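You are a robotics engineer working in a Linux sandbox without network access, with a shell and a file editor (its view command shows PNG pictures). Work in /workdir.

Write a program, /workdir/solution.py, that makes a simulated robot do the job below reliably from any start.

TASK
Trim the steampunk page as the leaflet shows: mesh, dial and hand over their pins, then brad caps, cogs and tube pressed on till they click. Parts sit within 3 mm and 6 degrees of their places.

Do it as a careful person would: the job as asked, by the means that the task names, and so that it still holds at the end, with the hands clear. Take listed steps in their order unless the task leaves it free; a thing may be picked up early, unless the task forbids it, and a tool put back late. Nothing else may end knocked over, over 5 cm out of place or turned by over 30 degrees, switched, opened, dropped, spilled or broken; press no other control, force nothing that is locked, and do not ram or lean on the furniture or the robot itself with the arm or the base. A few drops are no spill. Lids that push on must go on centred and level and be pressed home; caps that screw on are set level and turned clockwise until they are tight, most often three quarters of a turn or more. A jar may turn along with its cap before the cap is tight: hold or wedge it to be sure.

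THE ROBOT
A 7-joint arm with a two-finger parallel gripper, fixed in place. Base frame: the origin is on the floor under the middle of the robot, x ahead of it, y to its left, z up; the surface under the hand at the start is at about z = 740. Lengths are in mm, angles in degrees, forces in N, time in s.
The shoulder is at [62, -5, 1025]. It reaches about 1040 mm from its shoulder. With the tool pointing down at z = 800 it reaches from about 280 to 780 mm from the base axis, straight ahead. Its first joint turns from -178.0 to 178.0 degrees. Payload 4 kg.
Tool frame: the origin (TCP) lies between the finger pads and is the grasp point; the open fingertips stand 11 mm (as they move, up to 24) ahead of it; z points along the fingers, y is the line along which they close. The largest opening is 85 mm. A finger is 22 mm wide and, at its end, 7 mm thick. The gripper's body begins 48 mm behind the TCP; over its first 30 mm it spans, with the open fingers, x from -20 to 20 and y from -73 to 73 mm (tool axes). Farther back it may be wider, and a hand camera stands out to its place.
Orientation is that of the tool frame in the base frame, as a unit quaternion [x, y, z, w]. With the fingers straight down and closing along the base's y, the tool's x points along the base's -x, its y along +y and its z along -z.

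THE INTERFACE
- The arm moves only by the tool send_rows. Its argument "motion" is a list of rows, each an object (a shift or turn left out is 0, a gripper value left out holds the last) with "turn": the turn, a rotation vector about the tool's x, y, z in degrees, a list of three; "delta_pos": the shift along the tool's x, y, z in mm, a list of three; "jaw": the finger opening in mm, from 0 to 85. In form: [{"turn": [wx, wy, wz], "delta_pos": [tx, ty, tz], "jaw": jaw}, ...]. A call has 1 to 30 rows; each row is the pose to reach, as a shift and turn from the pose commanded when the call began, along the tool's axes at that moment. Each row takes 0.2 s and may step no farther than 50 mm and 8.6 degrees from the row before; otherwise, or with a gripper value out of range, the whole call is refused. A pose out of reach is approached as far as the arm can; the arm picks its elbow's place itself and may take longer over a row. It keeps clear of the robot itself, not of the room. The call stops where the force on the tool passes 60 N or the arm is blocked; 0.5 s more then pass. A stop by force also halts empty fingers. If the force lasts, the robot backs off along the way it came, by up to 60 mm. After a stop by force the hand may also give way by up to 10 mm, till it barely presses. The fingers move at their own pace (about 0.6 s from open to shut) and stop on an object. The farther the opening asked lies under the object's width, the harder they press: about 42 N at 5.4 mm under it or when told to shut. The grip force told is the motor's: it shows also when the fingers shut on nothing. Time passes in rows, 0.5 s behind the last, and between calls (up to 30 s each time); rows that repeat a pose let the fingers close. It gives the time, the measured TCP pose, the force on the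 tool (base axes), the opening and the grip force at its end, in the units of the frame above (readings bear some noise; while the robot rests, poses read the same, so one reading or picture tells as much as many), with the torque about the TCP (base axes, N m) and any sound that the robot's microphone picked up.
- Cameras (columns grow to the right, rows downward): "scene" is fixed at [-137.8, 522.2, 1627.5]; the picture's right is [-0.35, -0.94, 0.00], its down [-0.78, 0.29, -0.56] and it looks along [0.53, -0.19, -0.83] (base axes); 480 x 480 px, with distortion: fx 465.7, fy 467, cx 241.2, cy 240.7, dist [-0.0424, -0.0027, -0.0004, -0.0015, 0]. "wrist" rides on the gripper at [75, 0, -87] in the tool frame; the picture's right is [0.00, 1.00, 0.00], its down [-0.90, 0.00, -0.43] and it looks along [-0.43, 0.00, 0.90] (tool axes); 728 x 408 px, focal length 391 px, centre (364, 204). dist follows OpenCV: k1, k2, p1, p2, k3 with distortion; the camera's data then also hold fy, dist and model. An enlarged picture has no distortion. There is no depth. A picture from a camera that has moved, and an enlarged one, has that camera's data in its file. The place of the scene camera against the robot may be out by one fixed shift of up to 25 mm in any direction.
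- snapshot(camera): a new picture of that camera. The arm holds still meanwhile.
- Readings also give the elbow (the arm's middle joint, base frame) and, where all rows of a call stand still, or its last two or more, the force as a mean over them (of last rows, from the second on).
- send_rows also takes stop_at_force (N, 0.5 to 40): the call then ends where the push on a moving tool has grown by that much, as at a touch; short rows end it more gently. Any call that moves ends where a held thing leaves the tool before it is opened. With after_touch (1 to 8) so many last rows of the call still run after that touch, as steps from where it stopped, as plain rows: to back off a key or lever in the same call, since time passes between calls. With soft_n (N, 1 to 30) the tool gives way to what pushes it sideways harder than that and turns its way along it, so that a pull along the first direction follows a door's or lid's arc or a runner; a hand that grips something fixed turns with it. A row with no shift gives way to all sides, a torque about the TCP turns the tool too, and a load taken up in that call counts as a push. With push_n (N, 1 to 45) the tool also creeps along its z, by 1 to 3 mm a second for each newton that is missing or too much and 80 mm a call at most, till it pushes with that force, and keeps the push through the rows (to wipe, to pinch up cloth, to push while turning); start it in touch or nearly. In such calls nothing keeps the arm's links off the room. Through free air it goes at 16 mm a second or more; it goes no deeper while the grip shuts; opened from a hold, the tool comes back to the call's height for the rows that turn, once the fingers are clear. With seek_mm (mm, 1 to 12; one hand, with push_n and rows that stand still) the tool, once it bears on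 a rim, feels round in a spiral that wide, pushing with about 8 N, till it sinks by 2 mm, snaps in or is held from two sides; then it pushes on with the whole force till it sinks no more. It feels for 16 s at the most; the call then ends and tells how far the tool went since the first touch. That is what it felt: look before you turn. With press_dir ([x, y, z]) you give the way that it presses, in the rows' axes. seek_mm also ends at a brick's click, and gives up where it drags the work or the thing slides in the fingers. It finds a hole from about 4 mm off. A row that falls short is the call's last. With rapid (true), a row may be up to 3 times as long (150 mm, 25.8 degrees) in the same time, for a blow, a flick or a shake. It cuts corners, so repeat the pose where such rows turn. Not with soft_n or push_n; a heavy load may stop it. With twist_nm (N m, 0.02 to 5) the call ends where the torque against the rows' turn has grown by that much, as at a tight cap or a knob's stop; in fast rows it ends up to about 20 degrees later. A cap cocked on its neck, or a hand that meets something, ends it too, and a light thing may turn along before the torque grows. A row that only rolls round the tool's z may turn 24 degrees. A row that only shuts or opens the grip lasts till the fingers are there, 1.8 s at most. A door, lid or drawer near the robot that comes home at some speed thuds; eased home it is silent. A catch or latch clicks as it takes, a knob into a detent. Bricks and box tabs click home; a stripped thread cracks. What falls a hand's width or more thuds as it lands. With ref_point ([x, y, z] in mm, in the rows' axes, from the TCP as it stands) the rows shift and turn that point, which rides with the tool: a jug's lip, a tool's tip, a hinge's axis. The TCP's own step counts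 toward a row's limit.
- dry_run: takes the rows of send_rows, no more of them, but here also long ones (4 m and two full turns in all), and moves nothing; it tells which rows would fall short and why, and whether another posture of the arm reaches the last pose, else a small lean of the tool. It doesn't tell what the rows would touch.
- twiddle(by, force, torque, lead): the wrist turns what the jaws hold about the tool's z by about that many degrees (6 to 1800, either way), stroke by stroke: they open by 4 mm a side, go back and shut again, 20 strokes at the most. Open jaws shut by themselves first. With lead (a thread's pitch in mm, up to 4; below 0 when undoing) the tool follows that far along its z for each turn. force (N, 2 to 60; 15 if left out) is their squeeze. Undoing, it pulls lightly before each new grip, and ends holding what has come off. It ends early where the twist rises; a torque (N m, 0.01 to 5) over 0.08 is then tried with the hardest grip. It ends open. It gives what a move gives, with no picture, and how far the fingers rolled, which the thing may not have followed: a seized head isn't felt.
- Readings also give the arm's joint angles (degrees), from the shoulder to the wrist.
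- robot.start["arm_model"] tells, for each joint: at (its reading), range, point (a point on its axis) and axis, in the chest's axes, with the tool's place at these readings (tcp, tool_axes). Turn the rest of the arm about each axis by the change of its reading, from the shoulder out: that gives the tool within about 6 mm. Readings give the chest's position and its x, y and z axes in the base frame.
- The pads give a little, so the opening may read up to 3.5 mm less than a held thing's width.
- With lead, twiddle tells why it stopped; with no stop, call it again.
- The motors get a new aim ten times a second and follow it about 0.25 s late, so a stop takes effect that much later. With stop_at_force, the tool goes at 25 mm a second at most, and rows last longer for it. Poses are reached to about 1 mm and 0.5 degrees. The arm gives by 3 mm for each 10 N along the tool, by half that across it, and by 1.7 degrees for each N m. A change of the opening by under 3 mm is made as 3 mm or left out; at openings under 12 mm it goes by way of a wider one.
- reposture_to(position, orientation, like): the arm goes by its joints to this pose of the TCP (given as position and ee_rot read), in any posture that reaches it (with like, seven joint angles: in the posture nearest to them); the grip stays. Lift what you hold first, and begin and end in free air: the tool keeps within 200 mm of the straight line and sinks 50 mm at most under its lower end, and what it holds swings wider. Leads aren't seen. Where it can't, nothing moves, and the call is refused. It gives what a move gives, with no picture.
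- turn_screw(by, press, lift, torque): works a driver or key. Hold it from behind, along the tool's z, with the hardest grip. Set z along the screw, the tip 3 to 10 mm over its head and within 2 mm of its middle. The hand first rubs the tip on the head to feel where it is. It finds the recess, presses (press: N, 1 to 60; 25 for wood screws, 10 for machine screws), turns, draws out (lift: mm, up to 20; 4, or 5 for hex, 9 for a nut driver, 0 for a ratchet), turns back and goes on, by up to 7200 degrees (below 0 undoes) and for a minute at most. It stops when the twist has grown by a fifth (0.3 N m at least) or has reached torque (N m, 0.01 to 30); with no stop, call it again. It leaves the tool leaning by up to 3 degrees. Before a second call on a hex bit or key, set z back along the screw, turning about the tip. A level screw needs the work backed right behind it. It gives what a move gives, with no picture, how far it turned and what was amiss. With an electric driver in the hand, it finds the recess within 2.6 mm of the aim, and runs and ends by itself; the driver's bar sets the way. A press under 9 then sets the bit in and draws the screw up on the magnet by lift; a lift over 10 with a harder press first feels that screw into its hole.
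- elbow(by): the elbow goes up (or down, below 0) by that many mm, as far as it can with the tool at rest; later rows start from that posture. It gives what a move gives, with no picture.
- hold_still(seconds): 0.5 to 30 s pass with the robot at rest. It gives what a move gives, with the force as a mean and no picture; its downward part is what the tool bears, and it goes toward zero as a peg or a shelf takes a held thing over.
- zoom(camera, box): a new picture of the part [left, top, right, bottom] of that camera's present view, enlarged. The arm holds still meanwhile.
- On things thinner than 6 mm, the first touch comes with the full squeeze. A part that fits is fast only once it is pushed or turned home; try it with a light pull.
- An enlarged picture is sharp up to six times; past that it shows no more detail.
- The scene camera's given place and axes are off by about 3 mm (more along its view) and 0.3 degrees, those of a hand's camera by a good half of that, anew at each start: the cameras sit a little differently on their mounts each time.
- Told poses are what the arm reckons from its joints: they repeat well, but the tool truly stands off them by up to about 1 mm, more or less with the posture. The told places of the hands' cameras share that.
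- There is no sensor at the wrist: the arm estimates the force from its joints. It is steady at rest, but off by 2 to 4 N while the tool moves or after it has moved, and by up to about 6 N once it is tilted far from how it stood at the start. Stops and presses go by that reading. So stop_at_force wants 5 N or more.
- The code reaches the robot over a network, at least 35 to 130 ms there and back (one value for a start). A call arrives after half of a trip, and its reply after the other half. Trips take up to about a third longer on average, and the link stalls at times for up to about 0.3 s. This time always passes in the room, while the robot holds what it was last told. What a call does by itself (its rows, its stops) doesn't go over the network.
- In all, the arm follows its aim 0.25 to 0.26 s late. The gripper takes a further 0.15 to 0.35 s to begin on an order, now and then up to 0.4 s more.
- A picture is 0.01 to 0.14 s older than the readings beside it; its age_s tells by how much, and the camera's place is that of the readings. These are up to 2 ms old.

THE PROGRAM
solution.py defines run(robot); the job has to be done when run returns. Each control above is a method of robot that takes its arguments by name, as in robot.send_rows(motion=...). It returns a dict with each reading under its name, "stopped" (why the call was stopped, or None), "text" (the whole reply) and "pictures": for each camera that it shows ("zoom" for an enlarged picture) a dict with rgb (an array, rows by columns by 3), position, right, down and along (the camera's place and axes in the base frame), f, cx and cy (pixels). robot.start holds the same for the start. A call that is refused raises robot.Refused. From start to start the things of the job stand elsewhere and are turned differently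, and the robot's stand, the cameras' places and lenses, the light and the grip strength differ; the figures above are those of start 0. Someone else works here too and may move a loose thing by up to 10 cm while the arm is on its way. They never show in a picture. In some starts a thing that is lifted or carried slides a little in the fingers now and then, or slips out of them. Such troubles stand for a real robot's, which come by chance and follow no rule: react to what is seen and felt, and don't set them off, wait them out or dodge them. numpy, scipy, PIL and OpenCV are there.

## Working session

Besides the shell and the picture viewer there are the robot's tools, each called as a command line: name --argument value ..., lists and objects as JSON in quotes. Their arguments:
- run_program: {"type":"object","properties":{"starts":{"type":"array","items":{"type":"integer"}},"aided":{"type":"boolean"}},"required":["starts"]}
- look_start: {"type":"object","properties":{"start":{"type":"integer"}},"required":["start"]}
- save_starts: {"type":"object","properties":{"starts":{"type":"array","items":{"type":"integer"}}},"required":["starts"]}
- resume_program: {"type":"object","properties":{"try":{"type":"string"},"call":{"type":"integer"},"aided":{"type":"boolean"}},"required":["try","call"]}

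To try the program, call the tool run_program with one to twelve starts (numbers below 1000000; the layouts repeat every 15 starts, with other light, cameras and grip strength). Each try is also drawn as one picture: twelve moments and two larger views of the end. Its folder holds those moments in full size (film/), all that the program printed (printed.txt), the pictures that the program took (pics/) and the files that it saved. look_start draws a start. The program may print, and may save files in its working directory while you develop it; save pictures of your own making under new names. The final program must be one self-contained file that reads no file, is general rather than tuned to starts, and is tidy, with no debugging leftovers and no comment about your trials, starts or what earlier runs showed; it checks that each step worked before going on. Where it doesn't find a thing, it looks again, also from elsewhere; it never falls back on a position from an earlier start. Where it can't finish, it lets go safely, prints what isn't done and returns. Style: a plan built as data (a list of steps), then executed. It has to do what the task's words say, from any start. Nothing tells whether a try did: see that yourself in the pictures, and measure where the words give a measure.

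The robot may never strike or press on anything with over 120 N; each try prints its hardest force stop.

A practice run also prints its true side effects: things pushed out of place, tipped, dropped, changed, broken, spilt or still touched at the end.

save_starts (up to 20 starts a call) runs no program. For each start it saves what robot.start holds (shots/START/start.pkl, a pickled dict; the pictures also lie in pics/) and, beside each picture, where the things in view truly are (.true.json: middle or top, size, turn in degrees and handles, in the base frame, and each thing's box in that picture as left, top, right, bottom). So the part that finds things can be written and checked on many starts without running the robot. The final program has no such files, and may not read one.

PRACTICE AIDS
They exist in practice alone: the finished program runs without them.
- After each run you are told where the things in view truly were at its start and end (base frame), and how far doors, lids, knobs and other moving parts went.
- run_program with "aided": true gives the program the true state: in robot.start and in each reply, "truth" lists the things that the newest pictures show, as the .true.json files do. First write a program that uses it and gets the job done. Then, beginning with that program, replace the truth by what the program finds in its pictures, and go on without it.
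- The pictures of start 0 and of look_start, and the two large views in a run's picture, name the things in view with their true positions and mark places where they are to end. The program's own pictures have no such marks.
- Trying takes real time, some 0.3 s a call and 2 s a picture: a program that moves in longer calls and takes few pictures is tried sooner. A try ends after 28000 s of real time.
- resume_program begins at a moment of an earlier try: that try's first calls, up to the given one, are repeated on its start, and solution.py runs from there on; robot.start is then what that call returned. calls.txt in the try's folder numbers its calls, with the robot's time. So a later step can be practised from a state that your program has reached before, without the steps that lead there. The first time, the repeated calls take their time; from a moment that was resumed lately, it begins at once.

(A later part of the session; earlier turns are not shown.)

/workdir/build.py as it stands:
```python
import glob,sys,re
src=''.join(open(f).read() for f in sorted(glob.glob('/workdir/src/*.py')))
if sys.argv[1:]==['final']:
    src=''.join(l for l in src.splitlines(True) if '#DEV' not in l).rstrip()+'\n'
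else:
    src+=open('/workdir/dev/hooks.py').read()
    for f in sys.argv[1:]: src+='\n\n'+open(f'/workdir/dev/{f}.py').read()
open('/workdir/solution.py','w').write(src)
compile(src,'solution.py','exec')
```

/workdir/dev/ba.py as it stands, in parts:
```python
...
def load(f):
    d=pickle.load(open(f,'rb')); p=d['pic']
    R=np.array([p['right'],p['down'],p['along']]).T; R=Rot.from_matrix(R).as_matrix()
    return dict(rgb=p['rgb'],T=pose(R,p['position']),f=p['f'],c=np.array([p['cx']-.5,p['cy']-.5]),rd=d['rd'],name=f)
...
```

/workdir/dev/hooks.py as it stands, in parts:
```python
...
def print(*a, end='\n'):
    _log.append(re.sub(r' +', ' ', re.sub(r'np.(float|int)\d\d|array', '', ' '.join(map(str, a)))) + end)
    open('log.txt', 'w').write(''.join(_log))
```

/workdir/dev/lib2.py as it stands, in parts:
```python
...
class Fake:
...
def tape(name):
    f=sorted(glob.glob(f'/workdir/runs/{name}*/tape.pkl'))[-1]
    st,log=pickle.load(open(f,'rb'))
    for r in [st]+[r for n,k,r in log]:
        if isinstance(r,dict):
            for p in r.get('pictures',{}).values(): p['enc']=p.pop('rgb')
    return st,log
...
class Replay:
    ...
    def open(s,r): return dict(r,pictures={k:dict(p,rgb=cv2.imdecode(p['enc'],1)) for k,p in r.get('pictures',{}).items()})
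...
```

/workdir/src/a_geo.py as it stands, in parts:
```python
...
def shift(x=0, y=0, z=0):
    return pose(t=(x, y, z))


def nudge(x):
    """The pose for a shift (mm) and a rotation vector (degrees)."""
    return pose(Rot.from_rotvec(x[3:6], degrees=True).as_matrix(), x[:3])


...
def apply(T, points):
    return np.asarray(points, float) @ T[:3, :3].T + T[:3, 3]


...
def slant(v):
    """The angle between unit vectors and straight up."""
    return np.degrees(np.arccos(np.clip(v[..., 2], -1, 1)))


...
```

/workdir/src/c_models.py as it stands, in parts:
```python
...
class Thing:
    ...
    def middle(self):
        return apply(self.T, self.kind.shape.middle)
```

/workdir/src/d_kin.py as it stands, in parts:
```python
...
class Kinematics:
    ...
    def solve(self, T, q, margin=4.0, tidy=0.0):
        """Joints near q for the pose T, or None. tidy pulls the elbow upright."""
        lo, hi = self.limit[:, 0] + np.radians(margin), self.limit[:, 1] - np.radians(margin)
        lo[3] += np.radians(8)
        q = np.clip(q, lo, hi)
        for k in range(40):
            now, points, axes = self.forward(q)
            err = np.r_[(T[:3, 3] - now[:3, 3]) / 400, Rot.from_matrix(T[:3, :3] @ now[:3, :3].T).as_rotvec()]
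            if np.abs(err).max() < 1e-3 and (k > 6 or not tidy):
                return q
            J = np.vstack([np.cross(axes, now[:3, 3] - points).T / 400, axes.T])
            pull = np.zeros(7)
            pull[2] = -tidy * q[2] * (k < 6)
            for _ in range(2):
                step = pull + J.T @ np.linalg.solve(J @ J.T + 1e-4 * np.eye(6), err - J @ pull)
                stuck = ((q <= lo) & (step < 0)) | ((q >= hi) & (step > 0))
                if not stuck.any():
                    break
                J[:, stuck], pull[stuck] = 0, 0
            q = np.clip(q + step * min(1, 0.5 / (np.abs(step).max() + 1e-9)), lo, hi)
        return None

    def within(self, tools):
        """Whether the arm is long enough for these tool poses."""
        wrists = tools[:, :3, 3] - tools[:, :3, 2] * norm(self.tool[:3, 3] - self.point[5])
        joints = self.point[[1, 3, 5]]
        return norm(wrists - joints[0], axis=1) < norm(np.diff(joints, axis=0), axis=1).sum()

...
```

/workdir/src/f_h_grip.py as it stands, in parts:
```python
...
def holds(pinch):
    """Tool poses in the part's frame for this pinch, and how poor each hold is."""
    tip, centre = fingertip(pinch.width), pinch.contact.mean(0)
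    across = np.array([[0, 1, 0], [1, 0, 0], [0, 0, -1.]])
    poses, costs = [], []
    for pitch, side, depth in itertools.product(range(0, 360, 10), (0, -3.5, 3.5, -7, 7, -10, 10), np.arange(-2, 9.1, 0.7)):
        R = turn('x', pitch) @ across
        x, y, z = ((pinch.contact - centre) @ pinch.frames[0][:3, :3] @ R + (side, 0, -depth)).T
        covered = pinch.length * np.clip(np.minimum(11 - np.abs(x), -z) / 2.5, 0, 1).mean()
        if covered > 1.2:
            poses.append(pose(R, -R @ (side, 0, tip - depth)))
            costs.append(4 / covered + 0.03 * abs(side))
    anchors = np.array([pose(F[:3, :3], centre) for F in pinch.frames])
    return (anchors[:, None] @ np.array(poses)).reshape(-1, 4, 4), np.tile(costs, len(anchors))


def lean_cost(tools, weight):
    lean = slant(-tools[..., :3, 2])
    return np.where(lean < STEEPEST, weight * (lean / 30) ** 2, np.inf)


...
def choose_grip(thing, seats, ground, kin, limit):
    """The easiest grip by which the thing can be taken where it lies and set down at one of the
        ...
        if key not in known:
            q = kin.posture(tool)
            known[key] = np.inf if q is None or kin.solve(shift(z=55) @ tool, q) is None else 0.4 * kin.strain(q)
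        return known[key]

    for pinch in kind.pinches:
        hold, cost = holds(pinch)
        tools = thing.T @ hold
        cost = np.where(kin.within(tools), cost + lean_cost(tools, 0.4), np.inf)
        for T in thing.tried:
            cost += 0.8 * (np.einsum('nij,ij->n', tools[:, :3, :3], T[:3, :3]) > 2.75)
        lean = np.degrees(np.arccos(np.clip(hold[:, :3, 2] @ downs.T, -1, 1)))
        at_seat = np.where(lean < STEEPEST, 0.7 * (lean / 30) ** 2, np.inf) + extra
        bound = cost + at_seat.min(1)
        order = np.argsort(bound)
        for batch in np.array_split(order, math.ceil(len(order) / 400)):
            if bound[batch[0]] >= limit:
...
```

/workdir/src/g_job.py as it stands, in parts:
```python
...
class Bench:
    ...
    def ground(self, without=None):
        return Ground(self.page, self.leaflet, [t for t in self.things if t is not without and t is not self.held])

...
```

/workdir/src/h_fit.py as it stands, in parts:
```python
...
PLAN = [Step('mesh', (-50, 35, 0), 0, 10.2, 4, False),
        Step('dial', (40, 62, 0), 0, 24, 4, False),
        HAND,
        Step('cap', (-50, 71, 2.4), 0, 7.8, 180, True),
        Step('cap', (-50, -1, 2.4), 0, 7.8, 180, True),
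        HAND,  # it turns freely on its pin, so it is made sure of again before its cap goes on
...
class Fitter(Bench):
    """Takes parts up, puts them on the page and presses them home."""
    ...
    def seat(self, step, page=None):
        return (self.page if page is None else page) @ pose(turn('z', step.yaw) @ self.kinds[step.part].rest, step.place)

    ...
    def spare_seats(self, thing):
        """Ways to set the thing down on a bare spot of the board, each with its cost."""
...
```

```bash
cd /workdir && python - <<'EOF'
import re
p='src/d_kin.py'; s=open(p).read()
s=s.replace("lo[3] += np.radians(8)","lo[3] += np.radians(4)")
s=s.replace("""        return norm(wrists - joints[0], axis=1) < norm(np.diff(joints, axis=0), axis=1).sum()""",
"""        return norm(wrists - joints[0], axis=1) < 0.993 * norm(np.diff(joints, axis=0), axis=1).sum()""")
open(p,'w').write(s)
p='src/f_h_grip.py'; s=open(p).read()
s=s.replace("cost = np.where(kin.within(tools), cost + lean_cost(tools, 0.4), np.inf)","cost = np.where(kin.within(tools) & kin.within(shift(z=55) @ tools), cost + lean_cost(tools, 0.4), np.inf)")
open(p,'w').write(s)
EOF
cat > dev/v4.py <<'EOF'
exec(open('/workdir/dev/lib2.py').read())
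import io,contextlib as cl
TH=pickle.load(open('dev/things.pkl','rb')); rng=np.random.default_rng(0)
for n in list(TH)[int(sys.argv[1])::2]:
    page,L=TH[n]; F=Fitter(Fake(n%15)); F.page=page; F.leaflet=[(-330,200),(330,200)]
    F.things=[Thing(F.kinds[k],T) for k,T in L]; print('==',n,n%15,len(L))
    for t in F.things:
        step=[s for s in PLAN if s.part==t.kind.name][0]; T0=t.T.copy(); out=[]; t0=time.time()
        for rep in range(5):
            m=t.kind.shape.middle
            t.T=T0@shift(*m)@nudge(np.r_[rng.normal(0,.4,3),rng.normal(0,np.degrees(.3/t.kind.shape.radius),3)])@shift(*-m) if rep else T0
            seats=[(F.seat(step)@S,0,3.5) for S in t.kind.same]; g=F.ground(t)
            f=io.StringIO()
            with cl.redirect_stdout(f):
                a=choose_grip(t,seats,g,F.kin,5); w='d'
                if not a: a=choose_grip(t,F.spare_seats(t),g,F.kin,9); w='S'
                if not a: a=choose_grip(t,seats,g,F.kin,9); w='D'
            c=float(f.getvalue().splitlines()[-1].split()[2]); out.append('%s%.1f'%(w,c) if a else 'NONE')
            if rep==0 and c<1.3: break
        t.T=T0
        if len(out)>1: print('  %-10s'%t.kind.name,apply(inv(page),t.middle).round(),'r %.0f tilt %.0f'%(norm(t.middle[:2]),slant(t.T[:3,2])),out,'%.0fs'%(time.time()-t0),flush=True)
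EOF
(OMP_NUM_THREADS=1 python dev/v4.py 0 > /tmp/a0.txt 2>&1 &  OMP_NUM_THREADS=1 python dev/v4.py 1 > /tmp/a1.txt 2>&1; wait); cat /tmp/a0.txt /tmp/a1.txt
```

```text
== 11 11 10
  mesh       [-165.   65.    5.] r 577 tilt 0 ['d1.7', 'd1.8', 'd1.7', 'd1.7', 'd1.7'] 3s
  hand       [-15. 159.  -9.] r 626 tilt 90 ['S5.8', 'S5.8', 'S5.8', 'S5.7', 'S5.7'] 7s
  cap        [ 125. -178.   -7.] r 286 tilt 93 ['S4.4', 'S4.3', 'S4.6', 'S4.5', 'S4.3'] 13s
== 5 5 10
  tube       [-301.  163.   -6.] r 860 tilt 90 ['d1.4', 'd1.5', 'd1.5', 'd1.4', 'd1.4'] 3s
  mesh       [-166.   64.    5.] r 717 tilt 0 ['d1.8', 'd1.8', 'd1.8', 'd1.8', 'd1.8'] 2s
  hand       [176. 152.  -6.] r 769 tilt 96 ['NONE', 'NONE', 'NONE', 'NONE', 'NONE'] 7s
== 15 0 10
  mesh       [-165.   65.    5.] r 654 tilt 0 ['d1.7', 'd1.7', 'd1.8', 'd1.8', 'd1.8'] 3s
== 17 2 10
  tube       [-372.  126.   -6.] r 819 tilt 90 ['d1.5', 'd1.6', 'd1.8', 'd1.5', 'd1.6'] 3s
  mesh       [-165.   65.    5.] r 670 tilt 0 ['d1.8', 'd1.8', 'd1.7', 'd1.8', 'd1.7'] 3s
== 19 4 10
  mesh       [-165.   64.    4.] r 558 tilt 0 ['d1.7', 'd1.8', 'd1.7', 'd1.8', 'd1.8'] 2s
== 22 7 10
  mesh       [-165.   65.    5.] r 623 tilt 0 ['d1.8', 'd1.8', 'd1.7', 'd1.7', 'd1.8'] 2s
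== 25 10 10
  mesh       [-165.   65.    5.] r 625 tilt 0 ['d1.7', 'd1.8', 'd1.8', 'd1.7', 'd1.7'] 2s
== 28 13 10
  tube       [-331.   49.   -6.] r 831 tilt 90 ['d2.5', 'd2.4', 'd2.5', 'd2.5', 'd2.4'] 3s
  mesh       [-165.   65.    5.] r 756 tilt 0 ['d2.6', 'd2.6', 'd2.6', 'd2.6', 'd2.6'] 2s
  hand       [268. 150.  -9.] r 766 tilt 0 ['d2.5', 'd2.6', 'd2.6', 'd2.5', 'd2.5'] 3s
== 14 14 10
  mesh       [-165.   65.    4.] r 669 tilt 1 ['d1.8', 'd1.8', 'd1.8', 'd1.8', 'd1.8'] 3s
== 9 9 10
  tube       [-295.  192.   -6.] r 862 tilt 90 ['NONE', 'NONE', 'NONE', 'NONE', 'NONE'] 11s
  mesh       [-165.   65.    4.] r 689 tilt 0 ['d1.8', 'd1.8', 'd1.8', 'd1.8', 'd1.8'] 3s
  small cog  [-124. -150.   -1.] r 480 tilt 39 ['d1.8', 'd1.7', 'd1.7', 'd1.9', 'd1.7'] 4s
== 16 1 10
  mesh       [-165.   65.    4.] r 735 tilt 0 ['d1.8', 'd1.8', 'd1.8', 'd1.8', 'd1.8'] 2s
== 18 3 10
  mesh       [-165.   65.    4.] r 653 tilt 0 ['d1.7', 'd1.8', 'd1.7', 'd1.8', 'd1.7'] 3s
  dial       [167. 153.  -2.] r 727 tilt 15 ['d1.3', 'd1.3', 'd1.3', 'd1.3', 'd1.3'] 2s
== 21 6 10
  small cog  [-321.   11.   -2.] r 764 tilt 22 ['d2.1', 'd2.1', 'd2.1', 'd2.1', 'd2.1'] 1s
  tube       [-290.   91.    3.] r 814 tilt 91 ['d2.0', 'd1.8', 'd1.7', 'd2.0', 'd1.8'] 3s
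  mesh       [-165.   65.    4.] r 734 tilt 0 ['d1.8', 'd2.0', 'd1.9', 'd1.8', 'd1.8'] 2s
== 23 8 10
  mesh       [-165.   65.    5.] r 654 tilt 0 ['d1.7', 'd1.8', 'd1.8', 'd1.7', 'd1.7'] 3s
== 27 12 10
  mesh       [-165.   65.    5.] r 606 tilt 0 ['d1.8', 'd1.8', 'd1.7', 'd1.7', 'd1.7'] 3s
  hand       [-26. 157.  -5.] r 669 tilt 21 ['d1.6', 'd2.1', 'd1.7', 'd1.9', 'd1.6'] 2s
```

```bash
cd /workdir && sed -i 's/(0, -3.5, 3.5, -7, 7, -10, 10), np.arange/(0, -3.5, 3.5, -7, 7, -10, 10, -11.3, 11.3), np.arange/' src/f_h_grip.py && cat > dev/v2.py <<'EOF'
exec(open('/workdir/dev/lib2.py').read())
import io,contextlib as cl
saved,page,leaflet,things=pickle.load(open('/workdir/dev/v1.pkl','rb'))
F=Fitter(Replay('015_start5')); F.page=page; F.leaflet=leaflet; F.things=[Thing(F.kinds[k],T) for k,T in things]
t=[t for t in F.things if t.kind.name=='hand'][0]; rng=np.random.default_rng(0); m=t.kind.shape.middle
for T,seats,ground,limit,g in [saved[1],saved[3],saved[6]]:
  for rep in range(4):
    t.T=T@shift(*m)@nudge(np.r_[rng.normal(0,.4,3),rng.normal(0,2,3)])@shift(*-m) if rep else T
    t0=time.time(); choose_grip(t,F.spare_seats(t),F.ground(t),F.kin,9); print(time.time()-t0)
EOF
OMP_NUM_THREADS=1 python dev/v2.py 2>&1 | sed 's/np.float[0-9]*//g' | tail -42
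```

```text
   grip cost 5.00 ((12.0), (44.0), (23.4), array([-10. ,   0. ,  -2.2]), (2.3), (6.8))
1.35874342918396
   grip cost 4.93 ((11.0), (44.0), (23.4), array([-10. ,   0. ,  -2.9]), (2.0), (6.3))
0.775040864944458
   grip cost 5.73 ((8.0), (8.0), (23.4), array([-11.3,   0. ,  -3.6]), (3.0), (2.4))
0.8012983798980713
   grip cost 5.75 ((9.0), (9.0), (23.4), array([-11.3,   0. ,  -3.6]), (3.4), (2.1))
0.8981890678405762
   grip cost 5.80 ((10.0), (10.0), (23.4), array([-11.3,   0. ,  -3.6]), (1.4), (2.1))
0.7518951892852783
   grip cost 4.78 ((3.0), (45.0), (23.4), array([-10. ,   0. ,  -2.9]), (1.8), (2.7))
0.9731314182281494
   grip cost 5.73 ((8.0), (8.0), (23.4), array([-11.3,   0. ,  -3.6]), (1.5), (2.3))
0.7183711528778076
   grip cost 5.73 ((12.0), (44.0), (23.4), array([-10. ,  -0. ,  -1.5]), (1.5), (7.3))
0.791386604309082
   grip cost 5.20 ((10.0), (44.0), (23.4), array([-10. ,   0. ,  -2.2]), (1.4), (6.8))
1.1049387454986572
   grip cost 4.76 ((9.0), (44.0), (23.4), array([-10. ,   0. ,  -2.9]), (1.9), (6.3))
0.7199630737304688
   grip cost 5.49 ((12.0), (12.0), (23.4), array([-10. ,   0. ,  -2.9]), (1.7), (2.7))
0.9916191101074219
   grip cost 5.75 ((9.0), (9.0), (23.4), array([-11.3,   0. ,  -3.6]), (1.8), (2.8))
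0.7164578437805176
```

```bash
cd /workdir && python build.py main && cp -r src src_bak_015
```

```text
(no output)
```

run_program --starts '[39,42,34,36]' --aided true

```text
start 39: the program ran to its end; ended at 729 s after 416 calls; force stops 0; side effects: none; picture: runs/016_start39/film.png
truly, at the start (base frame, mm): stiffened mesh patch middle [237.0, 647.0, 758.0], turned -45.0 degrees; pocket watch dial middle [526.0, 441.0, 753.0], turned 152.0 degrees; red watch hand middle [489.0, 376.0, 753.0], turned -43.0 degrees; silver brad cap middle [187.0, 373.0, 746.0], turned 23.0 degrees; silver brad cap middle [480.0, 299.0, 755.0], turned 127.0 degrees; silver brad cap middle [433.0, 319.0, 755.0], turned 180.0 degrees; large page cog middle [37.0, 576.0, 756.0], turned -136.0 degrees; middle page cog middle [11.0, 653.0, 747.0], turned 143.0 degrees; small page cog middle [114.0, 465.0, 754.0], turned 72.0 degrees; teal glitter tube middle [235.0, 829.0, 747.0], turned 177.0 degrees
truly, at the end (base frame, mm): stiffened mesh patch middle [298.0, 545.0, 754.0], turned -45.0 degrees; pocket watch dial middle [385.0, 505.0, 757.0], turned -45.0 degrees; red watch hand middle [388.0, 499.0, 765.0], turned -11.0 degrees; silver brad cap middle [323.0, 571.0, 761.0], turned -73.0 degrees; silver brad cap middle [272.0, 520.0, 761.0], turned -126.0 degrees; silver brad cap middle [380.0, 501.0, 775.0], turned -77.0 degrees; large page cog middle [294.0, 400.0, 762.0], turned -165.0 degrees; middle page cog middle [294.0, 448.0, 762.0], turned -45.0 degrees; small page cog middle [328.0, 442.0, 762.0], turned -4.0 degrees; teal glitter tube middle [235.0, 829.0, 747.0], turned 177.0 degrees; mesh-printed board page middle [308.0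, 485.0, 763.0], turned -45.0 degrees; page project board middle [308.0, 485.0, 748.0], turned -45.0 degrees; page leaflet middle [433.0, 798.0, 873.0], turned -46.0 degrees

start 42: the program ran to its end; ended at 781 s after 450 calls; force stops 0; side effects: none; picture: runs/016_start42/film.png
truly, at the start (base frame, mm): stiffened mesh patch middle [272.0, 541.0, 758.0], turned -45.0 degrees; pocket watch dial middle [644.0, 283.0, 753.0], turned 113.0 degrees; red watch hand middle [435.0, 508.0, 749.0], turned 24.0 degrees; silver brad cap middle [384.0, 237.0, 755.0], turned -25.0 degrees; silver brad cap middle [344.0, 201.0, 755.0], turned 133.0 degrees; silver brad cap middle [446.0, 100.0, 755.0], turned -31.0 degrees; large page cog middle [111.0, 378.0, 752.0], turned -46.0 degrees; middle page cog middle [146.0, 563.0, 756.0], turned 122.0 degrees; small page cog middle [91.0, 459.0, 756.0], turned 34.0 degrees; teal glitter tube middle [179.0, 676.0, 752.0], turned -27.0 degrees; mesh-printed board page middle [343.0, 378.0, 763.0], turned -45.0 degrees; page project board middle [343.0, 378.0, 748.0], turned -45.0 degrees
truly, at the end (base frame, mm): stiffened mesh patch middle [333.0, 439.0, 754.0], turned -45.0 degrees; pocket watch dial middle [421.0, 400.0, 757.0], turned -44.0 degrees; red watch hand middle [424.0, 392.0, 765.0], turned -13.0 degrees; silver brad cap middle [307.0, 413.0, 761.0], turned -122.0 degrees; silver brad cap middle [358.0, 464.0, 761.0], turned -10.0 degrees; silver brad cap middle [415.0, 394.0, 775.0], turned -27.0 degrees; large page cog middle [329.0, 294.0, 762.0], turned -105.0 degrees; middle page cog middle [329.0, 341.0, 762.0], turned -45.0 degrees; small page cog middle [363.0, 335.0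, 762.0], turned -84.0 degrees; teal glitter tube middle [249.0, 349.0, 764.0], turned 135.0 degrees; mesh-printed board page middle [343.0, 379.0, 763.0], turned -45.0 degrees; page project board middle [343.0, 378.0, 748.0], turned -45.0 degrees; page leaflet middle [641.0, 545.0, 873.0], turned -44.0 degrees

start 34: the program ran to its end; ended at 754 s after 431 calls; force stops 0; side effects: none; picture: runs/016_start34/film.png
truly, at the start (base frame, mm): stiffened mesh patch middle [525.0, 190.0, 758.0], turned -90.0 degrees; pocket watch dial middle [606.0, -275.0, 753.0], turned 153.0 degrees; red watch hand middle [558.0, -199.0, 753.0], turned -14.0 degrees; silver brad cap middle [296.0, 71.0, 746.0], turned -36.0 degrees; silver brad cap middle [302.0, 12.0, 746.0], turned 114.0 degrees; silver brad cap middle [347.0, -282.0, 755.0], turned 88.0 degrees; large page cog middle [413.0, -131.0, 756.0], turned 22.0 degrees; middle page cog middle [494.0, 332.0, 756.0], turned 161.0 degrees; small page cog middle [296.0, 153.0, 747.0], turned -10.0 degrees; teal glitter tube middle [567.0, 266.0, 756.0], turned -38.0 degrees; mesh-printed board page middle [460.0, 25.0, 763.0], turned -90.0 degrees; page project board middle [460.0, 25.0, 748.0], turned -90.0 degrees; page leaflet middle [793.0, -51.0, 873.0], turned -82.0 degrees
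truly, at the end (base frame, mm): stiffened mesh patch middle [496.0, 76.0, 754.0], turned -90.0 degrees; pocket watch dial middle [530.0, -15.0, 757.0], turned -90.0 degrees; red watch hand middle [527.0, -22.0, 765.0], turned -57.0 degrees; silver brad cap middle [531.0, 76.0, 761.0], turned 28.0 degrees; silver brad cap middle [459.0, 75.0, 761.0], turned -164.0 degrees; silver brad cap middle [523.0, -14.0, 775.0], turned 54.0 degrees; large page cog middle [391.0, -25.0, 762.0], turned -90.0 degrees; middle page cog middle [424.0, 9.0, 762.0], turned -90.0 degrees; small page cog middle [444.0, -19.0, 762.0], turned -51.0 degrees; teal glitter tube middle [372.0, 71.0, 764.0], turned 90.0 degrees; mesh-printed board page middle [460.0, 25.0, 763.0], turned -90.0 degrees; page project board middle [460.0, 25.0, 748.0], turned -90.0 degrees; page leaflet middle [793.0, -51.0, 873.0], turned -82.0 degrees

start 36: the program ran to its end; ended at 764 s after 441 calls; force stops 0; side effects: none; picture: runs/016_start36/film.png
truly, at the start (base frame, mm): stiffened mesh patch middle [272.0, 682.0, 758.0], turned -45.0 degrees; pocket watch dial middle [519.0, 479.0, 753.0], turned -148.0 degrees; red watch hand middle [610.0, 440.0, 753.0], turned 49.0 degrees; silver brad cap middle [475.0, 218.0, 755.0], turned 174.0 degrees; silver brad cap middle [405.0, 415.0, 755.0], turned 93.0 degrees; silver brad cap middle [438.0, 325.0, 755.0], turned -148.0 degrees; large page cog middle [166.0, 556.0, 756.0], turned -171.0 degrees; middle page cog middle [103.0, 687.0, 756.0], turned -108.0 degrees; small page cog middle [124.0, 755.0, 752.0], turned 138.0 degrees; teal glitter tube middle [202.0, 789.0, 756.0], turned -132.0 degrees; mesh-printed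 board page middle [343.0, 520.0, 763.0], turned -45.0 degrees; page project board middle [343.0, 520.0, 748.0], turned -45.0 degrees
truly, at the end (base frame, mm): stiffened mesh patch middle [332.0, 581.0, 754.0], turned 135.0 degrees; pocket watch dial middle [420.0, 541.0, 757.0], turned -45.0 degrees; red watch hand middle [424.0, 533.0, 765.0], turned -21.0 degrees; silver brad cap middle [415.0, 536.0, 775.0], turned -111.0 degrees; silver brad cap middle [307.0, 555.0, 761.0], turned 164.0 degrees; silver brad cap middle [358.0, 606.0, 761.0], turned -148.0 degrees; large page cog middle [329.0, 436.0, 762.0], turned -165.0 degrees; middle page cog middle [329.0, 483.0, 762.0], turned -45.0 degrees; small page cog middle [363.0, 477.0, 762.0], turned -5.0 degrees; teal glitter tube middle [248.0, 491.0, 764.0], turned 135.0 degrees; mesh-printed board page middle [343.0, 520.0, 763.0], turned -45.0 degrees; page project board middle [343.0, 520.0, 748.0], turned -45.0 degrees; page leaflet middle [588.0, 694.0, 873.0], turned -37.0 degrees
```

```bash
cd /workdir; echo "#### 39"; sed -n '/== tube/,$p' runs/016_start39/log.txt | cut -c1-170 | grep -v "^ *elbow"; for s in 39 42 34 36; do echo "#### $s"; grep  "TROUBLE\|Stopped\|Not done\|trimmed\|hunch\| ! .*[a-z]\{8\}\|reposture" runs/016_start$s/log.txt | cut -c1-170|head -20; done
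```

```text
#### 39
== tube 603.8 49
 close tube 0.78 [-294.9 192.9 -6. ] tilt 90
 grip cost 5.00 None
 grip cost 9.00 None
 grip cost 9.00 None
TROUBLE there is no way to take it
 close tube 0.77 [-294.7 192.8 -6. ] tilt 90
 grip cost 5.00 None
 grip cost 9.00 None
 grip cost 9.00 None
TROUBLE there is no way to take it
 close tube 0.72 [-294.8 192.8 -6.3] tilt 90
 grip cost 5.00 None
 grip cost 9.00 None
 grip cost 9.00 None
TROUBLE there is no way to take it
 close tube 0.80 [-294.7 192.8 -5.9] tilt 90
 grip cost 5.00 None
 grip cost 9.00 None
 grip cost 9.00 None
TROUBLE there is no way to take it
 close tube 0.53 [-294.8 192.9 -5.7] tilt 90
 close tube 0.65 [-295. 192.4 -6.1] tilt 90
 grip cost 5.00 None
 grip cost 9.00 None
 grip cost 9.00 None
TROUBLE there is no way to take it
 close tube 0.78 [-294.6 192.8 -6.1] tilt 90
 grip cost 5.00 None
 grip cost 9.00 None
 grip cost 9.00 None
TROUBLE there is no way to take it
 close tube 0.81 [-294.7 192.8 -5.9] tilt 90
 grip cost 5.00 None
 grip cost 9.00 None
 grip cost 9.00 None
TROUBLE there is no way to take it
Stopped: tube: there is no way to take it
== final 691.6 82
 check 0.88 [0.6 0.1 0. ] [ 0.3 -0.1 -0.1] [-0.3 0.6 0.1] [0.78 0.84]
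 check 0.83 [ 0.3 -0.4 0.4] [ 0.2 -0.1 -0.2] [-0.2 0.6 0.2] [0.8 0.83]
 check 0.75 [-0.3 -0.3 -0. ] [ 0.5 -0.4 4. ] [-0. 0.6 -0. ] [0.62]
 check 0.78 [ 0.2 -0.2 0.4] [ 0.2 -1.4 -0. ] [0. 0.7 0.2] [0.78]
 check 0.87 [0.1 0. 0. ] [-0.1 -0.5 0. ] [-0.3 0.6 0.1] [0.87]
 check 0.72 [-0.2 -0.2 0.6] [-0.5 -0.4 -0. ] [-0. 0.6 0.2] [0.73]
 check 0.83 [-0. -0. 0.3] [ 0.1 -0.1 0.1] [-0.1 0.4 0.2] [0.59 0.82]
 check 0.82 [-0. 0. 0.2] [-0.1 -0.1 0.1] [-0.1 0.6 -0.1] [0.73 0.82]
 check 0.76 [-0. 0. 0.2] [ 0.1 -0.3 0.7] [-0. 0.6 0.2] [0.76]
Not done: tube
#### 39
 hunch small cog 0.20 [-125. -147. 3.]
TROUBLE there is no way to take it
TROUBLE there is no way to take it
TROUBLE there is no way to take it
TROUBLE there is no way to take it
TROUBLE there is no way to take it
TROUBLE there is no way to take it
TROUBLE there is no way to take it
Stopped: tube: there is no way to take it
Not done: tube
#### 42
The page is trimmed.
#### 34
The page is trimmed.
#### 36
TROUBLE it has moved
The page is trimmed.
```

```bash
cd /workdir && for s in 39 36 34 42; do echo "#### $s"; awk '/^== /{p=($2=="hand"||$2=="cap"||$2=="final")} p' runs/016_start$s/log.txt | grep "==\|check\|gauge\|grip cost" | cut -c1-150 | head -26; done
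```

```text
#### 39
== hand 159.9 23
 grip cost 0.81 ((1.0), (0.0), (23.4), ([ 0. , 0. , -2.2]), (1.3), (1.6))
 gauge 0.84 [-0.4 -0. 0.2] [-0.1 0.9 -1.8]
 check 0.82 [-0.2 -0. 0.2] [-0.9 -0.4 -0.5] [ 0.1 0. -0.4] [0.79]
== cap 200.9 28
 grip cost 0.53 ((0.0), (0.0), (24.6), ([ 0. , 0. , -3.59]), (1.2), (1.2))
 gauge 0.78 [0.2 0.3 0.6] [0.1 0.5 0. ]
 check 0.82 [0.3 0.4 1.2] [-0.1 0.2 -0. ] [0.6 0.1 0.6] [0.79]
== cap 270.0 30
 grip cost 0.61 ((1.0), (0.0), (24.6), ([ 0. , 0. , -2.89]), (1.1), (1.9))
 gauge 0.90 [-0.1 -0. -0.3] [ 1.5 0.4 -0. ]
 check 0.73 [0.2 0.1 1.2] [-0.7 -0.2 0. ] [ 0. 0.3 -0.1] [0.73]
== hand 338.4 33
 check 0.81 [-0.4 0.1 0.2] [ 0. -1.2 1.9] [-0.4 0.4 -0.4] [0.78]
== cap 344.7 33
 grip cost 0.53 ((0.0), (0.0), (24.6), ([ 0. , 0. , -3.59]), (1.2), (1.2))
 gauge 0.78 [ 0.7 -0.4 0.4] [-0.1 -0.8 -0. ]
 check 0.82 [-0.1 0.4 1.7] [-0.8 1.1 0. ] [-0.3 0.4 -0.2] [0.81]
== final 691.6 82
 check 0.88 [0.6 0.1 0. ] [ 0.3 -0.1 -0.1] [-0.3 0.6 0.1] [0.78 0.84]
 check 0.83 [ 0.3 -0.4 0.4] [ 0.2 -0.1 -0.2] [-0.2 0.6 0.2] [0.8 0.83]
 check 0.75 [-0.3 -0.3 -0. ] [ 0.5 -0.4 4. ] [-0. 0.6 -0. ] [0.62]
 check 0.78 [ 0.2 -0.2 0.4] [ 0.2 -1.4 -0. ] [0. 0.7 0.2] [0.78]
 check 0.87 [0.1 0. 0. ] [-0.1 -0.5 0. ] [-0.3 0.6 0.1] [0.87]
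 check 0.72 [-0.2 -0.2 0.6] [-0.5 -0.4 -0. ] [-0. 0.6 0.2] [0.73]
 check 0.83 [-0. -0. 0.3] [ 0.1 -0.1 0.1] [-0.1 0.4 0.2] [0.59 0.82]
#### 36
== hand 163.3 22
 grip cost 0.79 ((1.0), (0.0), (23.4), ([ 0. , 0. , -2.9]), (1.0), (1.3))
 gauge 0.81 [-0.6 -0.3 0.5] [-0. -0.4 -0.4]
 check 0.80 [ 0.5 -0.1 0. ] [-0.3 -1.6 0.9] [ 0. 0.1 -0.4] [0.77]
== cap 209.7 27
 grip cost 0.58 ((1.0), (0.0), (24.6), ([ 0. , 0. , -2.89]), (1.4), (2.3))
 gauge 0.78 [0.7 0.3 0.1] [-0. -0.1 0. ]
 check 0.76 [-0.3 0.2 1.1] [-0.3 -0.7 0. ] [-0. 0.1 -0.1] [0.77]
== cap 269.1 30
 grip cost 0.52 ((0.0), (0.0), (24.6), ([ 0. , 0. , -3.59]), (1.2), (1.6))
 gauge 0.88 [-0.3 -0.2 0.6] [ 0.3 -0.1 0. ]
 check 0.81 [0. 0.2 1. ] [-1.3 0.7 -0. ] [-0.3 0.3 -0.2] [0.8]
== hand 335.8 32
 check 0.86 [ 0.3 -0.3 -0.1] [-0. -1.1 -0.9] [-0.1 0.2 -0.2] [0.81]
== cap 342.2 33
 grip cost 0.52 ((0.0), (0.0), (24.6), ([ 0. , 0. , -3.59]), (1.2), (1.4))
 gauge 0.87 [-0.1 0.2 0.5] [-0.6 -0.2 -0. ]
 check 0.85 [0.3 0.1 1.6] [-0.5 -1.1 0. ] [-0.2 0.3 -0.2] [0.85]
== final 723.3 65
 check 0.85 [ 0.1 0.3 -0.5] [ 0. -0.3 0.1] [-0.2 0.3 -0.2] [0.69 0.81]
 check 0.89 [-0.4 -0.2 0.4] [-0.2 -0.1 -0. ] [-0.2 0.5 -0.1] [0.85 0.89]
 check 0.85 [-0.1 -0. 0.1] [-1. -1. -5.4] [-0.4 0.4 -0.2] [0.7]
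 check 0.77 [-0.1 0. -0.2] [-0.4 0.8 0. ] [-0.4 0.5 -0.1] [0.76]
 check 0.78 [0.2 0.2 0.3] [ 0.4 -0.5 0. ] [-0.4 0.3 -0.2] [0.78]
 check 0.80 [ 0. -0.1 0.9] [-0.8 -0.6 -0. ] [-0.5 0.3 0.1] [0.81]
 check 0.87 [-0. 0.1 0.2] [ 0. -0. -0.1] [-0.5 0.3 -0.2] [0.62 0.86]
#### 34
== hand 156.0 22
 grip cost 0.79 ((1.0), (0.0), (23.4), ([ 0. , 0. , -2.9]), (1.3), (0.8))
 gauge 0.80 [-2.1 0.1 2.2] [0.8 1.2 0.6]
 check 0.75 [-0.4 0.2 0.2] [-1.2 -0.4 -0.4] [-0.6 -0. 0.2] [0.72]
== cap 216.8 26
 grip cost 1.15 ((10.0), (10.0), (24.6), ([ 3.5 , 0. , -2.19]), (1.3), (1.7))
 gauge 0.79 [-0.3 -0.1 0.2] [0.5 0.4 0. ]
 check 0.77 [0.2 0.4 1.1] [-0.4 1.3 -0. ] [-0.5 -0.1 -0.1] [0.76]
== cap 278.4 30
 grip cost 1.19 ((10.0), (10.0), (24.6), ([ 3.5 , 0. , -2.19]), (1.3), (1.7))
 gauge 0.75 [-0.3 0.2 -0. ] [ 0.2 0.4 -0. ]
 check 0.72 [0.1 0.5 0.9] [-0.2 0.9 -0. ] [-0.5 0.3 -0.4] [0.73]
== hand 338.4 33
 check 0.81 [-0.1 0.1 0.1] [-1.4 -0.9 14.8] [-0.6 0.6 0. ] [0.76]
 check 0.82 [-0.1 0.1 0.1] [-1.5 -0.8 14.9] [-0.6 0.5 0.1] [0.78]
 grip cost 0.88 ((2.0), (0.0), (23.4), ([ 0. , 0. , -2.2]), (1.2), (1.5))
 gauge 0.71 [-0.5 0.2 0.1] [ 0.2 0.2 -1.7]
 check 0.83 [-0.2 -0.1 -0. ] [-0.7 -1. 2.5] [-0.7 0.2 -0.2] [0.79]
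== cap 376.0 36
 grip cost 0.55 ((1.0), (0.0), (24.6), ([ 0. , 0. , -4.29]), (1.4), (0.6))
 gauge 0.73 [-0.2 0.2 0.2] [ 0.5 -0.8 -0. ]
 check 0.76 [ 0.1 -0.1 1.5] [-0.1 0.3 0. ] [-0.6 0.5 0. ] [0.76]
== final 715.9 55
 check 0.81 [ 0.3 0.3 -0.4] [-0.1 -0.2 -0. ] [-0.3 0.4 -0.4] [0.66 0.78]
 check 0.89 [ 0.4 -0.2 0.5] [-0.2 0.4 -0.4] [-0.6 0.6 0. ] [0.86 0.89]
 check 0.87 [-0.4 -0.1 0.5] [-3.1 -0.2 3.1] [-0.5 0.5 0.2] [0.72]
#### 42
== hand 159.4 23
 grip cost 1.18 ((12.0), (10.0), (23.4), ([ 7. , 0. , -2.2]), (1.4), (1.2))
 gauge 0.82 [-0.7 0.2 0.4] [ 0.2 0.4 -0.3]
 check 0.78 [0.6 0.1 0. ] [ 1.2 -0.9 5.1] [-0.6 -0.2 -0.1] [0.74]
 check 0.77 [ 0.5 -0.2 -0.1] [-1.1 -1. 6. ] [-0.5 -0.3 -0.1] [0.73]
 grip cost 0.82 ((1.0), (0.0), (23.4), ([ 0. , 0. , -2.2]), (1.3), (1.9))
 gauge 0.77 [-0.6 0. -0.2] [ 0.1 0.7 -2.3]
 check 0.79 [-0.1 -0. 0.2] [-1.4 0.1 0.4] [ 0. -0.1 -0.2] [0.76]
== cap 237.3 29
 grip cost 0.63 ((0.0), (0.0), (24.6), ([ 0. , 0. , -3.59]), (1.2), (1.6))
 gauge 0.87 [-0.1 0.2 0.5] [ 0.4 -0.4 0. ]
 check 0.77 [0.3 0.2 1.1] [ 0.1 1.2 -0. ] [-0.4 -0.1 -0.2] [0.75]
== cap 305.0 32
 grip cost 0.52 ((0.0), (0.0), (24.6), ([ 0. , 0. , -3.59]), (1.2), (1.6))
 gauge 0.75 [-0.1 0.3 0.3] [-0.5 0. -0. ]
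 check 0.83 [-0.1 -0.1 0.9] [-0.5 0.6 0. ] [-0.4 0.1 -0.3] [0.82]
== hand 381.3 38
 check 0.74 [-0.5 0.5 0.1] [2.1 1. 2.3] [ 0.1 0.2 -0.2] [0.7]
== cap 387.5 39
 grip cost 0.55 ((0.0), (0.0), (24.6), ([ 0. , 0. , -3.59]), (1.2), (1.0))
 gauge 0.87 [0.5 0.1 0.6] [-0.1 0.3 0. ]
 check 0.88 [0.3 0.2 1.6] [ 0.1 0.4 -0. ] [-0.2 0.2 -0.2] [0.88]
== final 742.3 57
 check 0.82 [ 0.8 0. -0.6] [-0.1 -0.1 0.4] [-0.3 0.6 -0.4] [0.67 0.79]
 check 0.90 [ 0.2 -0. 0.4] [-0.1 0.2 0.5] [-0.3 0.4 -0.3] [0.87 0.9 ]
 check 0.89 [-0.5 0. 0.5] [-2.3 0.5 2.2] [-0.2 0.5 -0.2] [0.75]
```

```bash
cd /workdir && cat dev/tr.py; for s in 36 39 34 42; do echo "### $s"; OMP_NUM_THREADS=1 python dev/tr.py 016_start$s 'red watch' | cut -c1-200; done
```

```text
exec(open('/workdir/dev/lib2.py').read())
st,log=tape(sys.argv[1]); last={}; lo,hi=(map(int,sys.argv[3:5]) if sys.argv[3:] else (0,1e9))
for i,(nm,kw,r) in enumerate(log):
    if isinstance(r,dict) and r.get('truth'):
        x=[(tuple(t['centre']),t.get('yaw'),t.get('tilt')) for t in r['truth'] if sys.argv[2] in t['name']]
        if x and x!=last and lo<=i<=hi: print(i,r.get('t'),nm,[k for k in kw if k!='motion'],x,r.get('gripper_width')); last=x
### 36
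0 None snapshot ['camera'] [((610.0, 440.0, 753.0), 49.0, 0)] None
91 183.7 send_rows [] [((610.0, 440.0, 761.0), 49.0, 0)] 12.2
92 185.0 send_rows [] [((610.0, 440.0, 799.0), 49.0, 0)] 12.2
93 188.2 send_rows [] [((423.0, 534.0, 799.0), -15.0, 1)] 12.2
94 190.5 send_rows ['stop_at_force'] [((423.0, 533.0, 793.0), -15.0, 1)] 12.2
97 191.8 send_rows [] [((424.0, 533.0, 789.0), -15.0, 1)] 12.2
98 196.6 send_rows ['stop_at_force'] [((424.0, 533.0, 765.0), -15.0, 1)] 12.2
99 198.1 send_rows [] [((424.0, 533.0, 765.0), -15.0, 0)] 19.4
212 388.7 send_rows ['push_n', 'press_dir'] [((424.0, 533.0, 765.0), -16.0, 3)] 0.0
217 397.5 send_rows ['push_n', 'press_dir'] [((424.0, 533.0, 765.0), -17.0, 2)] 0.0
218 398.9 send_rows [] [((423.0, 533.0, 765.0), -21.0, 3)] 0.0
221 403.8 send_rows ['push_n', 'press_dir'] [((423.0, 532.0, 765.0), -21.0, 0)] 0.0
255 462.5 send_rows ['push_n', 'press_dir'] [((423.0, 533.0, 765.0), -21.0, 0)] 0.0
316 573.7 send_rows ['push_n', 'press_dir'] [((424.0, 533.0, 765.0), -21.0, 0)] 0.0
### 39
0 None snapshot ['camera'] [((489.0, 376.0, 753.0), -43.0, 0)] None
92 177.9 send_rows [] [((489.0, 376.0, 753.0), -45.0, 2)] 11.6
93 179.4 send_rows [] [((488.0, 375.0, 760.0), -45.0, 2)] 11.6
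94 180.7 send_rows [] [((489.0, 375.0, 800.0), -45.0, 2)] 11.6
95 182.7 send_rows [] [((388.0, 497.0, 798.0), -17.0, 3)] 11.6
96 184.7 send_rows ['stop_at_force'] [((388.0, 497.0, 792.0), -17.0, 3)] 11.6
99 186.0 send_rows [] [((388.0, 497.0, 789.0), -16.0, 2)] 11.6
100 190.8 send_rows ['stop_at_force'] [((388.0, 498.0, 765.0), -16.0, 2)] 11.6
101 192.4 send_rows [] [((388.0, 497.0, 765.0), -15.0, 0)] 18.9
127 235.4 send_rows ['stop_at_force'] [((388.0, 498.0, 765.0), -13.0, 0)] 13.2
175 325.8 send_rows ['push_n', 'press_dir'] [((388.0, 499.0, 765.0), -13.0, 0)] 0.0
288 528.6 send_rows ['push_n', 'press_dir'] [((388.0, 499.0, 765.0), -11.0, 0)] 0.0
### 34
0 None snapshot ['camera'] [((558.0, -199.0, 753.0), -14.0, 0)] None
89 182.8 send_rows [] [((558.0, -199.0, 753.0), -13.0, 2)] 11.7
90 184.2 send_rows [] [((558.0, -199.0, 761.0), -13.0, 2)] 11.7
91 185.5 send_rows [] [((558.0, -199.0, 800.0), -13.0, 2)] 11.7
92 192.1 send_rows [] [((523.0, -85.0, 799.0), 178.0, 3)] 11.7
93 196.6 send_rows [] [((527.0, -23.0, 798.0), -59.0, 3)] 11.7
95 201.3 send_rows ['stop_at_force'] [((527.0, -23.0, 792.0), -59.0, 3)] 11.7
98 202.5 send_rows [] [((526.0, -22.0, 791.0), -60.0, 2)] 11.7
99 207.2 send_rows ['stop_at_force'] [((526.0, -22.0, 766.0), -60.0, 2)] 11.7
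100 208.6 send_rows [] [((526.0, -22.0, 765.0), -61.0, 0)] 18.7
126 253.9 send_rows ['stop_at_force'] [((528.0, -22.0, 765.0), -51.0, 0)] 13.6
170 327.0 send_rows ['stop_at_force'] [((529.0, -21.0, 765.0), -46.0, 0)] 0.0
192 360.1 send_rows [] [((528.0, -21.0, 765.0), -47.0, 2)] 11.7
194 361.4 send_rows [] [((527.0, -22.0, 765.0), -60.0, 2)] 11.7
195 362.8 send_rows [] [((527.0, -22.0, 765.0), -57.0, 0)] 18.7
### 42
0 None snapshot ['camera'] [((435.0, 508.0, 749.0), 24.0, 22)] None
91 180.3 send_rows [] [((435.0, 507.0, 749.0), 24.0, 22)] 12.5
92 181.7 send_rows [] [((435.0, 507.0, 756.0), 24.0, 22)] 12.5
93 183.3 send_rows [] [((435.0, 507.0, 803.0), 24.0, 22)] 12.5
94 185.8 send_rows [] [((424.0, 391.0, 799.0), -15.0, 1)] 12.5
95 188.0 send_rows ['stop_at_force'] [((424.0, 391.0, 793.0), -15.0, 1)] 12.5
98 189.3 send_rows [] [((423.0, 392.0, 789.0), -15.0, 1)] 12.5
99 194.1 send_rows ['stop_at_force'] [((423.0, 391.0, 765.0), -15.0, 1)] 12.5
100 195.5 send_rows [] [((424.0, 393.0, 765.0), -9.0, 0)] 19.5
116 221.1 send_rows [] [((424.0, 393.0, 765.0), -11.0, 3)] 11.6
118 222.2 send_rows [] [((424.0, 391.0, 765.0), -15.0, 3)] 11.6
119 223.6 send_rows [] [((424.0, 392.0, 765.0), -14.0, 0)] 18.8
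156 293.3 send_rows ['stop_at_force'] [((424.0, 392.0, 765.0), -12.0, 0)] 0.0
159 298.6 send_rows ['push_n', 'press_dir'] [((424.0, 393.0, 765.0), -12.0, 0)] 0.0
160 300.4 send_rows ['push_n', 'press_dir'] [((424.0, 392.0, 765.0), -12.0, 0)] 0.0
208 374.9 send_rows ['push_n', 'press_dir'] [((424.0, 393.0, 765.0), -12.0, 0)] 0.0
249 438.6 send_rows ['push_n', 'press_dir'] [((424.0, 392.0, 765.0), -13.0, 1)] 0.0
250 440.4 send_rows ['push_n', 'press_dir'] [((424.0, 392.0, 765.0), -13.0, 2)] 0.0
252 443.9 send_rows ['push_n', 'press_dir'] [((424.0, 392.0, 765.0), -13.0, 3)] 0.0
254 447.1 send_rows [] [((424.0, 392.0, 765.0), -13.0, 2)] 0.0
255 448.9 send_rows ['push_n', 'press_dir'] [((424.0, 392.0, 765.0), -13.0, 0)] 0.0
257 452.0 send_rows ['push_n', 'press_dir'] [((423.0, 392.0, 765.0), -13.0, 0)] 0.0
290 517.2 send_rows ['push_n', 'press_dir'] [((424.0, 392.0, 765.0), -13.0, 0)] 0.0
```

```bash
cd /workdir && awk '/^== cap/{n++} n==3' runs/016_start36/log.txt | head -32 | cut -c1-150; cat > dev/calls.py <<'EOF'
exec(open('/workdir/dev/lib2.py').read())
st,log=tape(sys.argv[1]); lo,hi=map(int,sys.argv[2:4]); names=sys.argv[4:]
for i in range(lo,hi+1):
    nm,kw,r=log[i]
    if 'position' not in r: print(i,nm); continue
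    tr=[(t['centre'],t.get('yaw'),t.get('tilt')) for t in r.get('truth') or [] if any(n in t['name'] for n in names) and norm(np.array(t['centre'][:2])-r['position'][:2])<45]
    print(i,r['t'],len(kw.get('motion',[])),{k:v for k,v in kw.items() if k not in('motion','press_dir')},np.round(r['position'],1),np.round(Rot.from_quat(r['ee_rot']).as_euler('xyz',degrees=True),1),r['contact_force'],r['gripper_width'],r.get('heard',''),tr)
EOF
OMP_NUM_THREADS=1 python dev/calls.py 016_start36 208 223 'red watch' brad | cut -c1-260
```

```text
== cap 342.2 33
 close cap 0.84 [ 306.9 -120.3 2. ] tilt 0
 grip cost 0.52 ((0.0), (0.0), (24.6), ([ 0. , 0. , -3.59]), (1.2), (1.4))
 pre 0.91 [ 0.3 0.3 -0. 0. 0. -0. ]
 gripped [-0.5 -0.3 -0. 0.1 0. -0.1] 13.7 19.7 [0.2, 0.2, 0.1]
 gauge 0.87 [-0.1 0.2 0.5] [-0.6 -0.2 -0. ]
 page 0.86 [-0.2 0.3 -0.1 -0. -0. -0. ]
 down [0.3 0.1 0.9] [-1.0, -0.5, 2.7]
 check 0.85 [0.3 0.1 1.6] [-0.5 -1.1 0. ] [-0.2 0.3 -0.2] [0.85]
 ! stopped in row 13: the force on the tool changed by as much [0.8, 0.2, 0.5]
 touch [-0.2 0.2 2.2] [0.8, 0.2, 0.5]
 push 10 [0.3 0.6 1.4] [-0.6, -1.8, 9.5]
 push 18 [0.4 0.8 0.8] [-3.1, -5.4, 18.4]
 push 26 [0.4 0.8 0.7] [-4.6, -7.3, 26.4]
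 push 33 [0.2 0.8 0.6] [-4.7, -8.3, 32.7]
 push 39 [0.2 0.7 0.5] [-5.7, -9.5, 39.2]
 push 45 [0.2 0.7 0.4] [-6.6, -10.3, 44.5]
 push 50 [-0. 0.6 0.4] [-6.0, -9.5, 46.8]
 push 55 [-0.1 0.5 0.4] [-5.8, -7.9, 49.6]
 ! snap [0.9, 2.6, 1.7]
 eased [-1.8 -3.2 1.1] [0.9, 2.6, 1.7]
== large cog 408.1 35
 close large cog 0.68 [-151.3 -98.8 3. ] tilt 0
 grip cost 0.64 ((0.0), (0.0), (24.6), ([ 0. , 0. , -2.89]), (4.2), (6.2))
 elbow [ 102. 53. 45. 80. -40. 63. -102.] [-7.1, 334.0, 1272.0] [ 0.2 0.3 -0.5 0.3 -0.1 -0.2] [ 88. 48. 17. 79. -15. 56. -119.] [74.1, 312.0, 1307.1]
 pre 0.87 [ 0.4 0.1 -0.1 -0.1 0. -0. ]
 gripped [ 0.7 0.1 -0.1 0.1 0.1 -0.2] 13.7 21.6 [0.0, -0.4, -1.2]
 gauge 0.82 [0.3 0. 0.2] [0.1 0.1 0.1]
 page 0.89 [-0.4 -0.4 -0.2 -0. -0. -0. ]
 down [-0.1 0. 1.4] [-0.5, 0.2, 4.1]
 check 0.87 [-0.3 -0.2 1.3] [ 0. -0. -0.] [-0.4 -0.1 -0.2] [0.62 0.87]
 ! stopped in row 15: the force on the tool changed by as much [-0.4, 0.2, 0.9]
208 zoom
209 382.0 5 {} [414.7 535.7 818.1] [-179.9    0.1  134.9] [-0.9, 0.7, -2.7] 0.0  [([424.0, 533.0, 765.0], -15.0, 0), ([415.0, 536.0, 777.0], -111.0, 0)]
210 385.1 13 {'stop_at_force': 7} [414.5 535.7 806.2] [-179.9    0.   134.8] [0.8, 0.2, 0.5] 0.0  [([424.0, 533.0, 765.0], -15.0, 0), ([415.0, 536.0, 777.0], -111.0, 0)]
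211 386.9 6 {'push_n': 10} [415.  536.1 805.4] [180.    0.1 134.8] [-0.6, -1.8, 9.5] 0.0  [([424.0, 533.0, 765.0], -15.0, 0), ([415.0, 536.0, 776.0], -111.0, 6)]
212 388.7 6 {'push_n': 18} [415.1 536.3 804.8] [179.8   0.2 134.8] [-3.1, -5.4, 18.4] 0.0  [([424.0, 533.0, 765.0], -16.0, 3), ([415.0, 536.0, 775.0], -111.0, 8)]
213 390.4 6 {'push_n': 26} [415.1 536.3 804.7] [179.6  -0.  134.9] [-4.6, -7.3, 26.4] 0.0  [([424.0, 533.0, 765.0], -16.0, 3), ([415.0, 536.0, 775.0], -111.0, 8)]
214 392.2 6 {'push_n': 33} [414.9 536.3 804.6] [179.3  -0.1 135. ] [-4.7, -8.3, 32.7] 0.0  [([424.0, 533.0, 765.0], -16.0, 3), ([415.0, 536.0, 775.0], -111.0, 7)]
215 394.0 6 {'push_n': 39} [414.9 536.2 804.5] [179.2  -0.1 135. ] [-5.7, -9.5, 39.2] 0.0  [([424.0, 533.0, 765.0], -16.0, 3), ([415.0, 537.0, 775.0], -111.0, 7)]
216 395.7 6 {'push_n': 45} [414.9 536.2 804.4] [179.  -0. 135.] [-6.6, -10.3, 44.5] 0.0  [([424.0, 533.0, 765.0], -16.0, 3), ([415.0, 537.0, 775.0], -111.0, 7)]
217 397.5 6 {'push_n': 45} [414.7 536.1 804.4] [178.7  -0.2 134.8] [-5.8, -9.0, 45.5] 0.0  [([424.0, 533.0, 765.0], -17.0, 2), ([415.0, 537.0, 775.0], -111.0, 6)]
218 398.9 4 {} [414.7 536.1 804.4] [178.7  -0.2 134.8] [-6.0, -9.5, 46.8] 0.0  [([423.0, 533.0, 765.0], -21.0, 3), ([415.0, 537.0, 775.0], -111.0, 7)]
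219 400.6 6 {'push_n': 45} [414.6 536.  804.4] [178.6  -0.2 134.8] [-5.2, -7.3, 44.8] 0.0  [([423.0, 533.0, 765.0], -21.0, 3), ([415.0, 537.0, 775.0], -111.0, 6)]
220 402.0 4 {} [414.6 536.  804.4] [178.4  -0.1 134.9] [-5.8, -7.9, 49.6] 0.0  [([423.0, 533.0, 765.0], -21.0, 3), ([415.0, 537.0, 775.0], -111.0, 6)]
221 403.8 6 {'push_n': 2} [412.9 532.3 805.1] [179.7   0.1 134.8] [0.9, 2.6, 1.7] 0.0 snap [([423.0, 532.0, 765.0], -21.0, 0), ([415.0, 535.0, 775.0], -111.0, 0)]
222 405.1 4 {} [411.8 530.4 811.7] [-179.9    0.   134.8] [-0.6, 0.0, -1.9] 0.0  [([423.0, 532.0, 765.0], -21.0, 0), ([415.0, 535.0, 775.0], -111.0, 0)]
223 406.1 2 {} [411.7 530.3 819.1] [-179.9    0.   135. ] [0.6, -0.3, -2.7] 0.0  [([423.0, 532.0, 765.0], -21.0, 0), ([415.0, 535.0, 775.0], -111.0, 0)]
```

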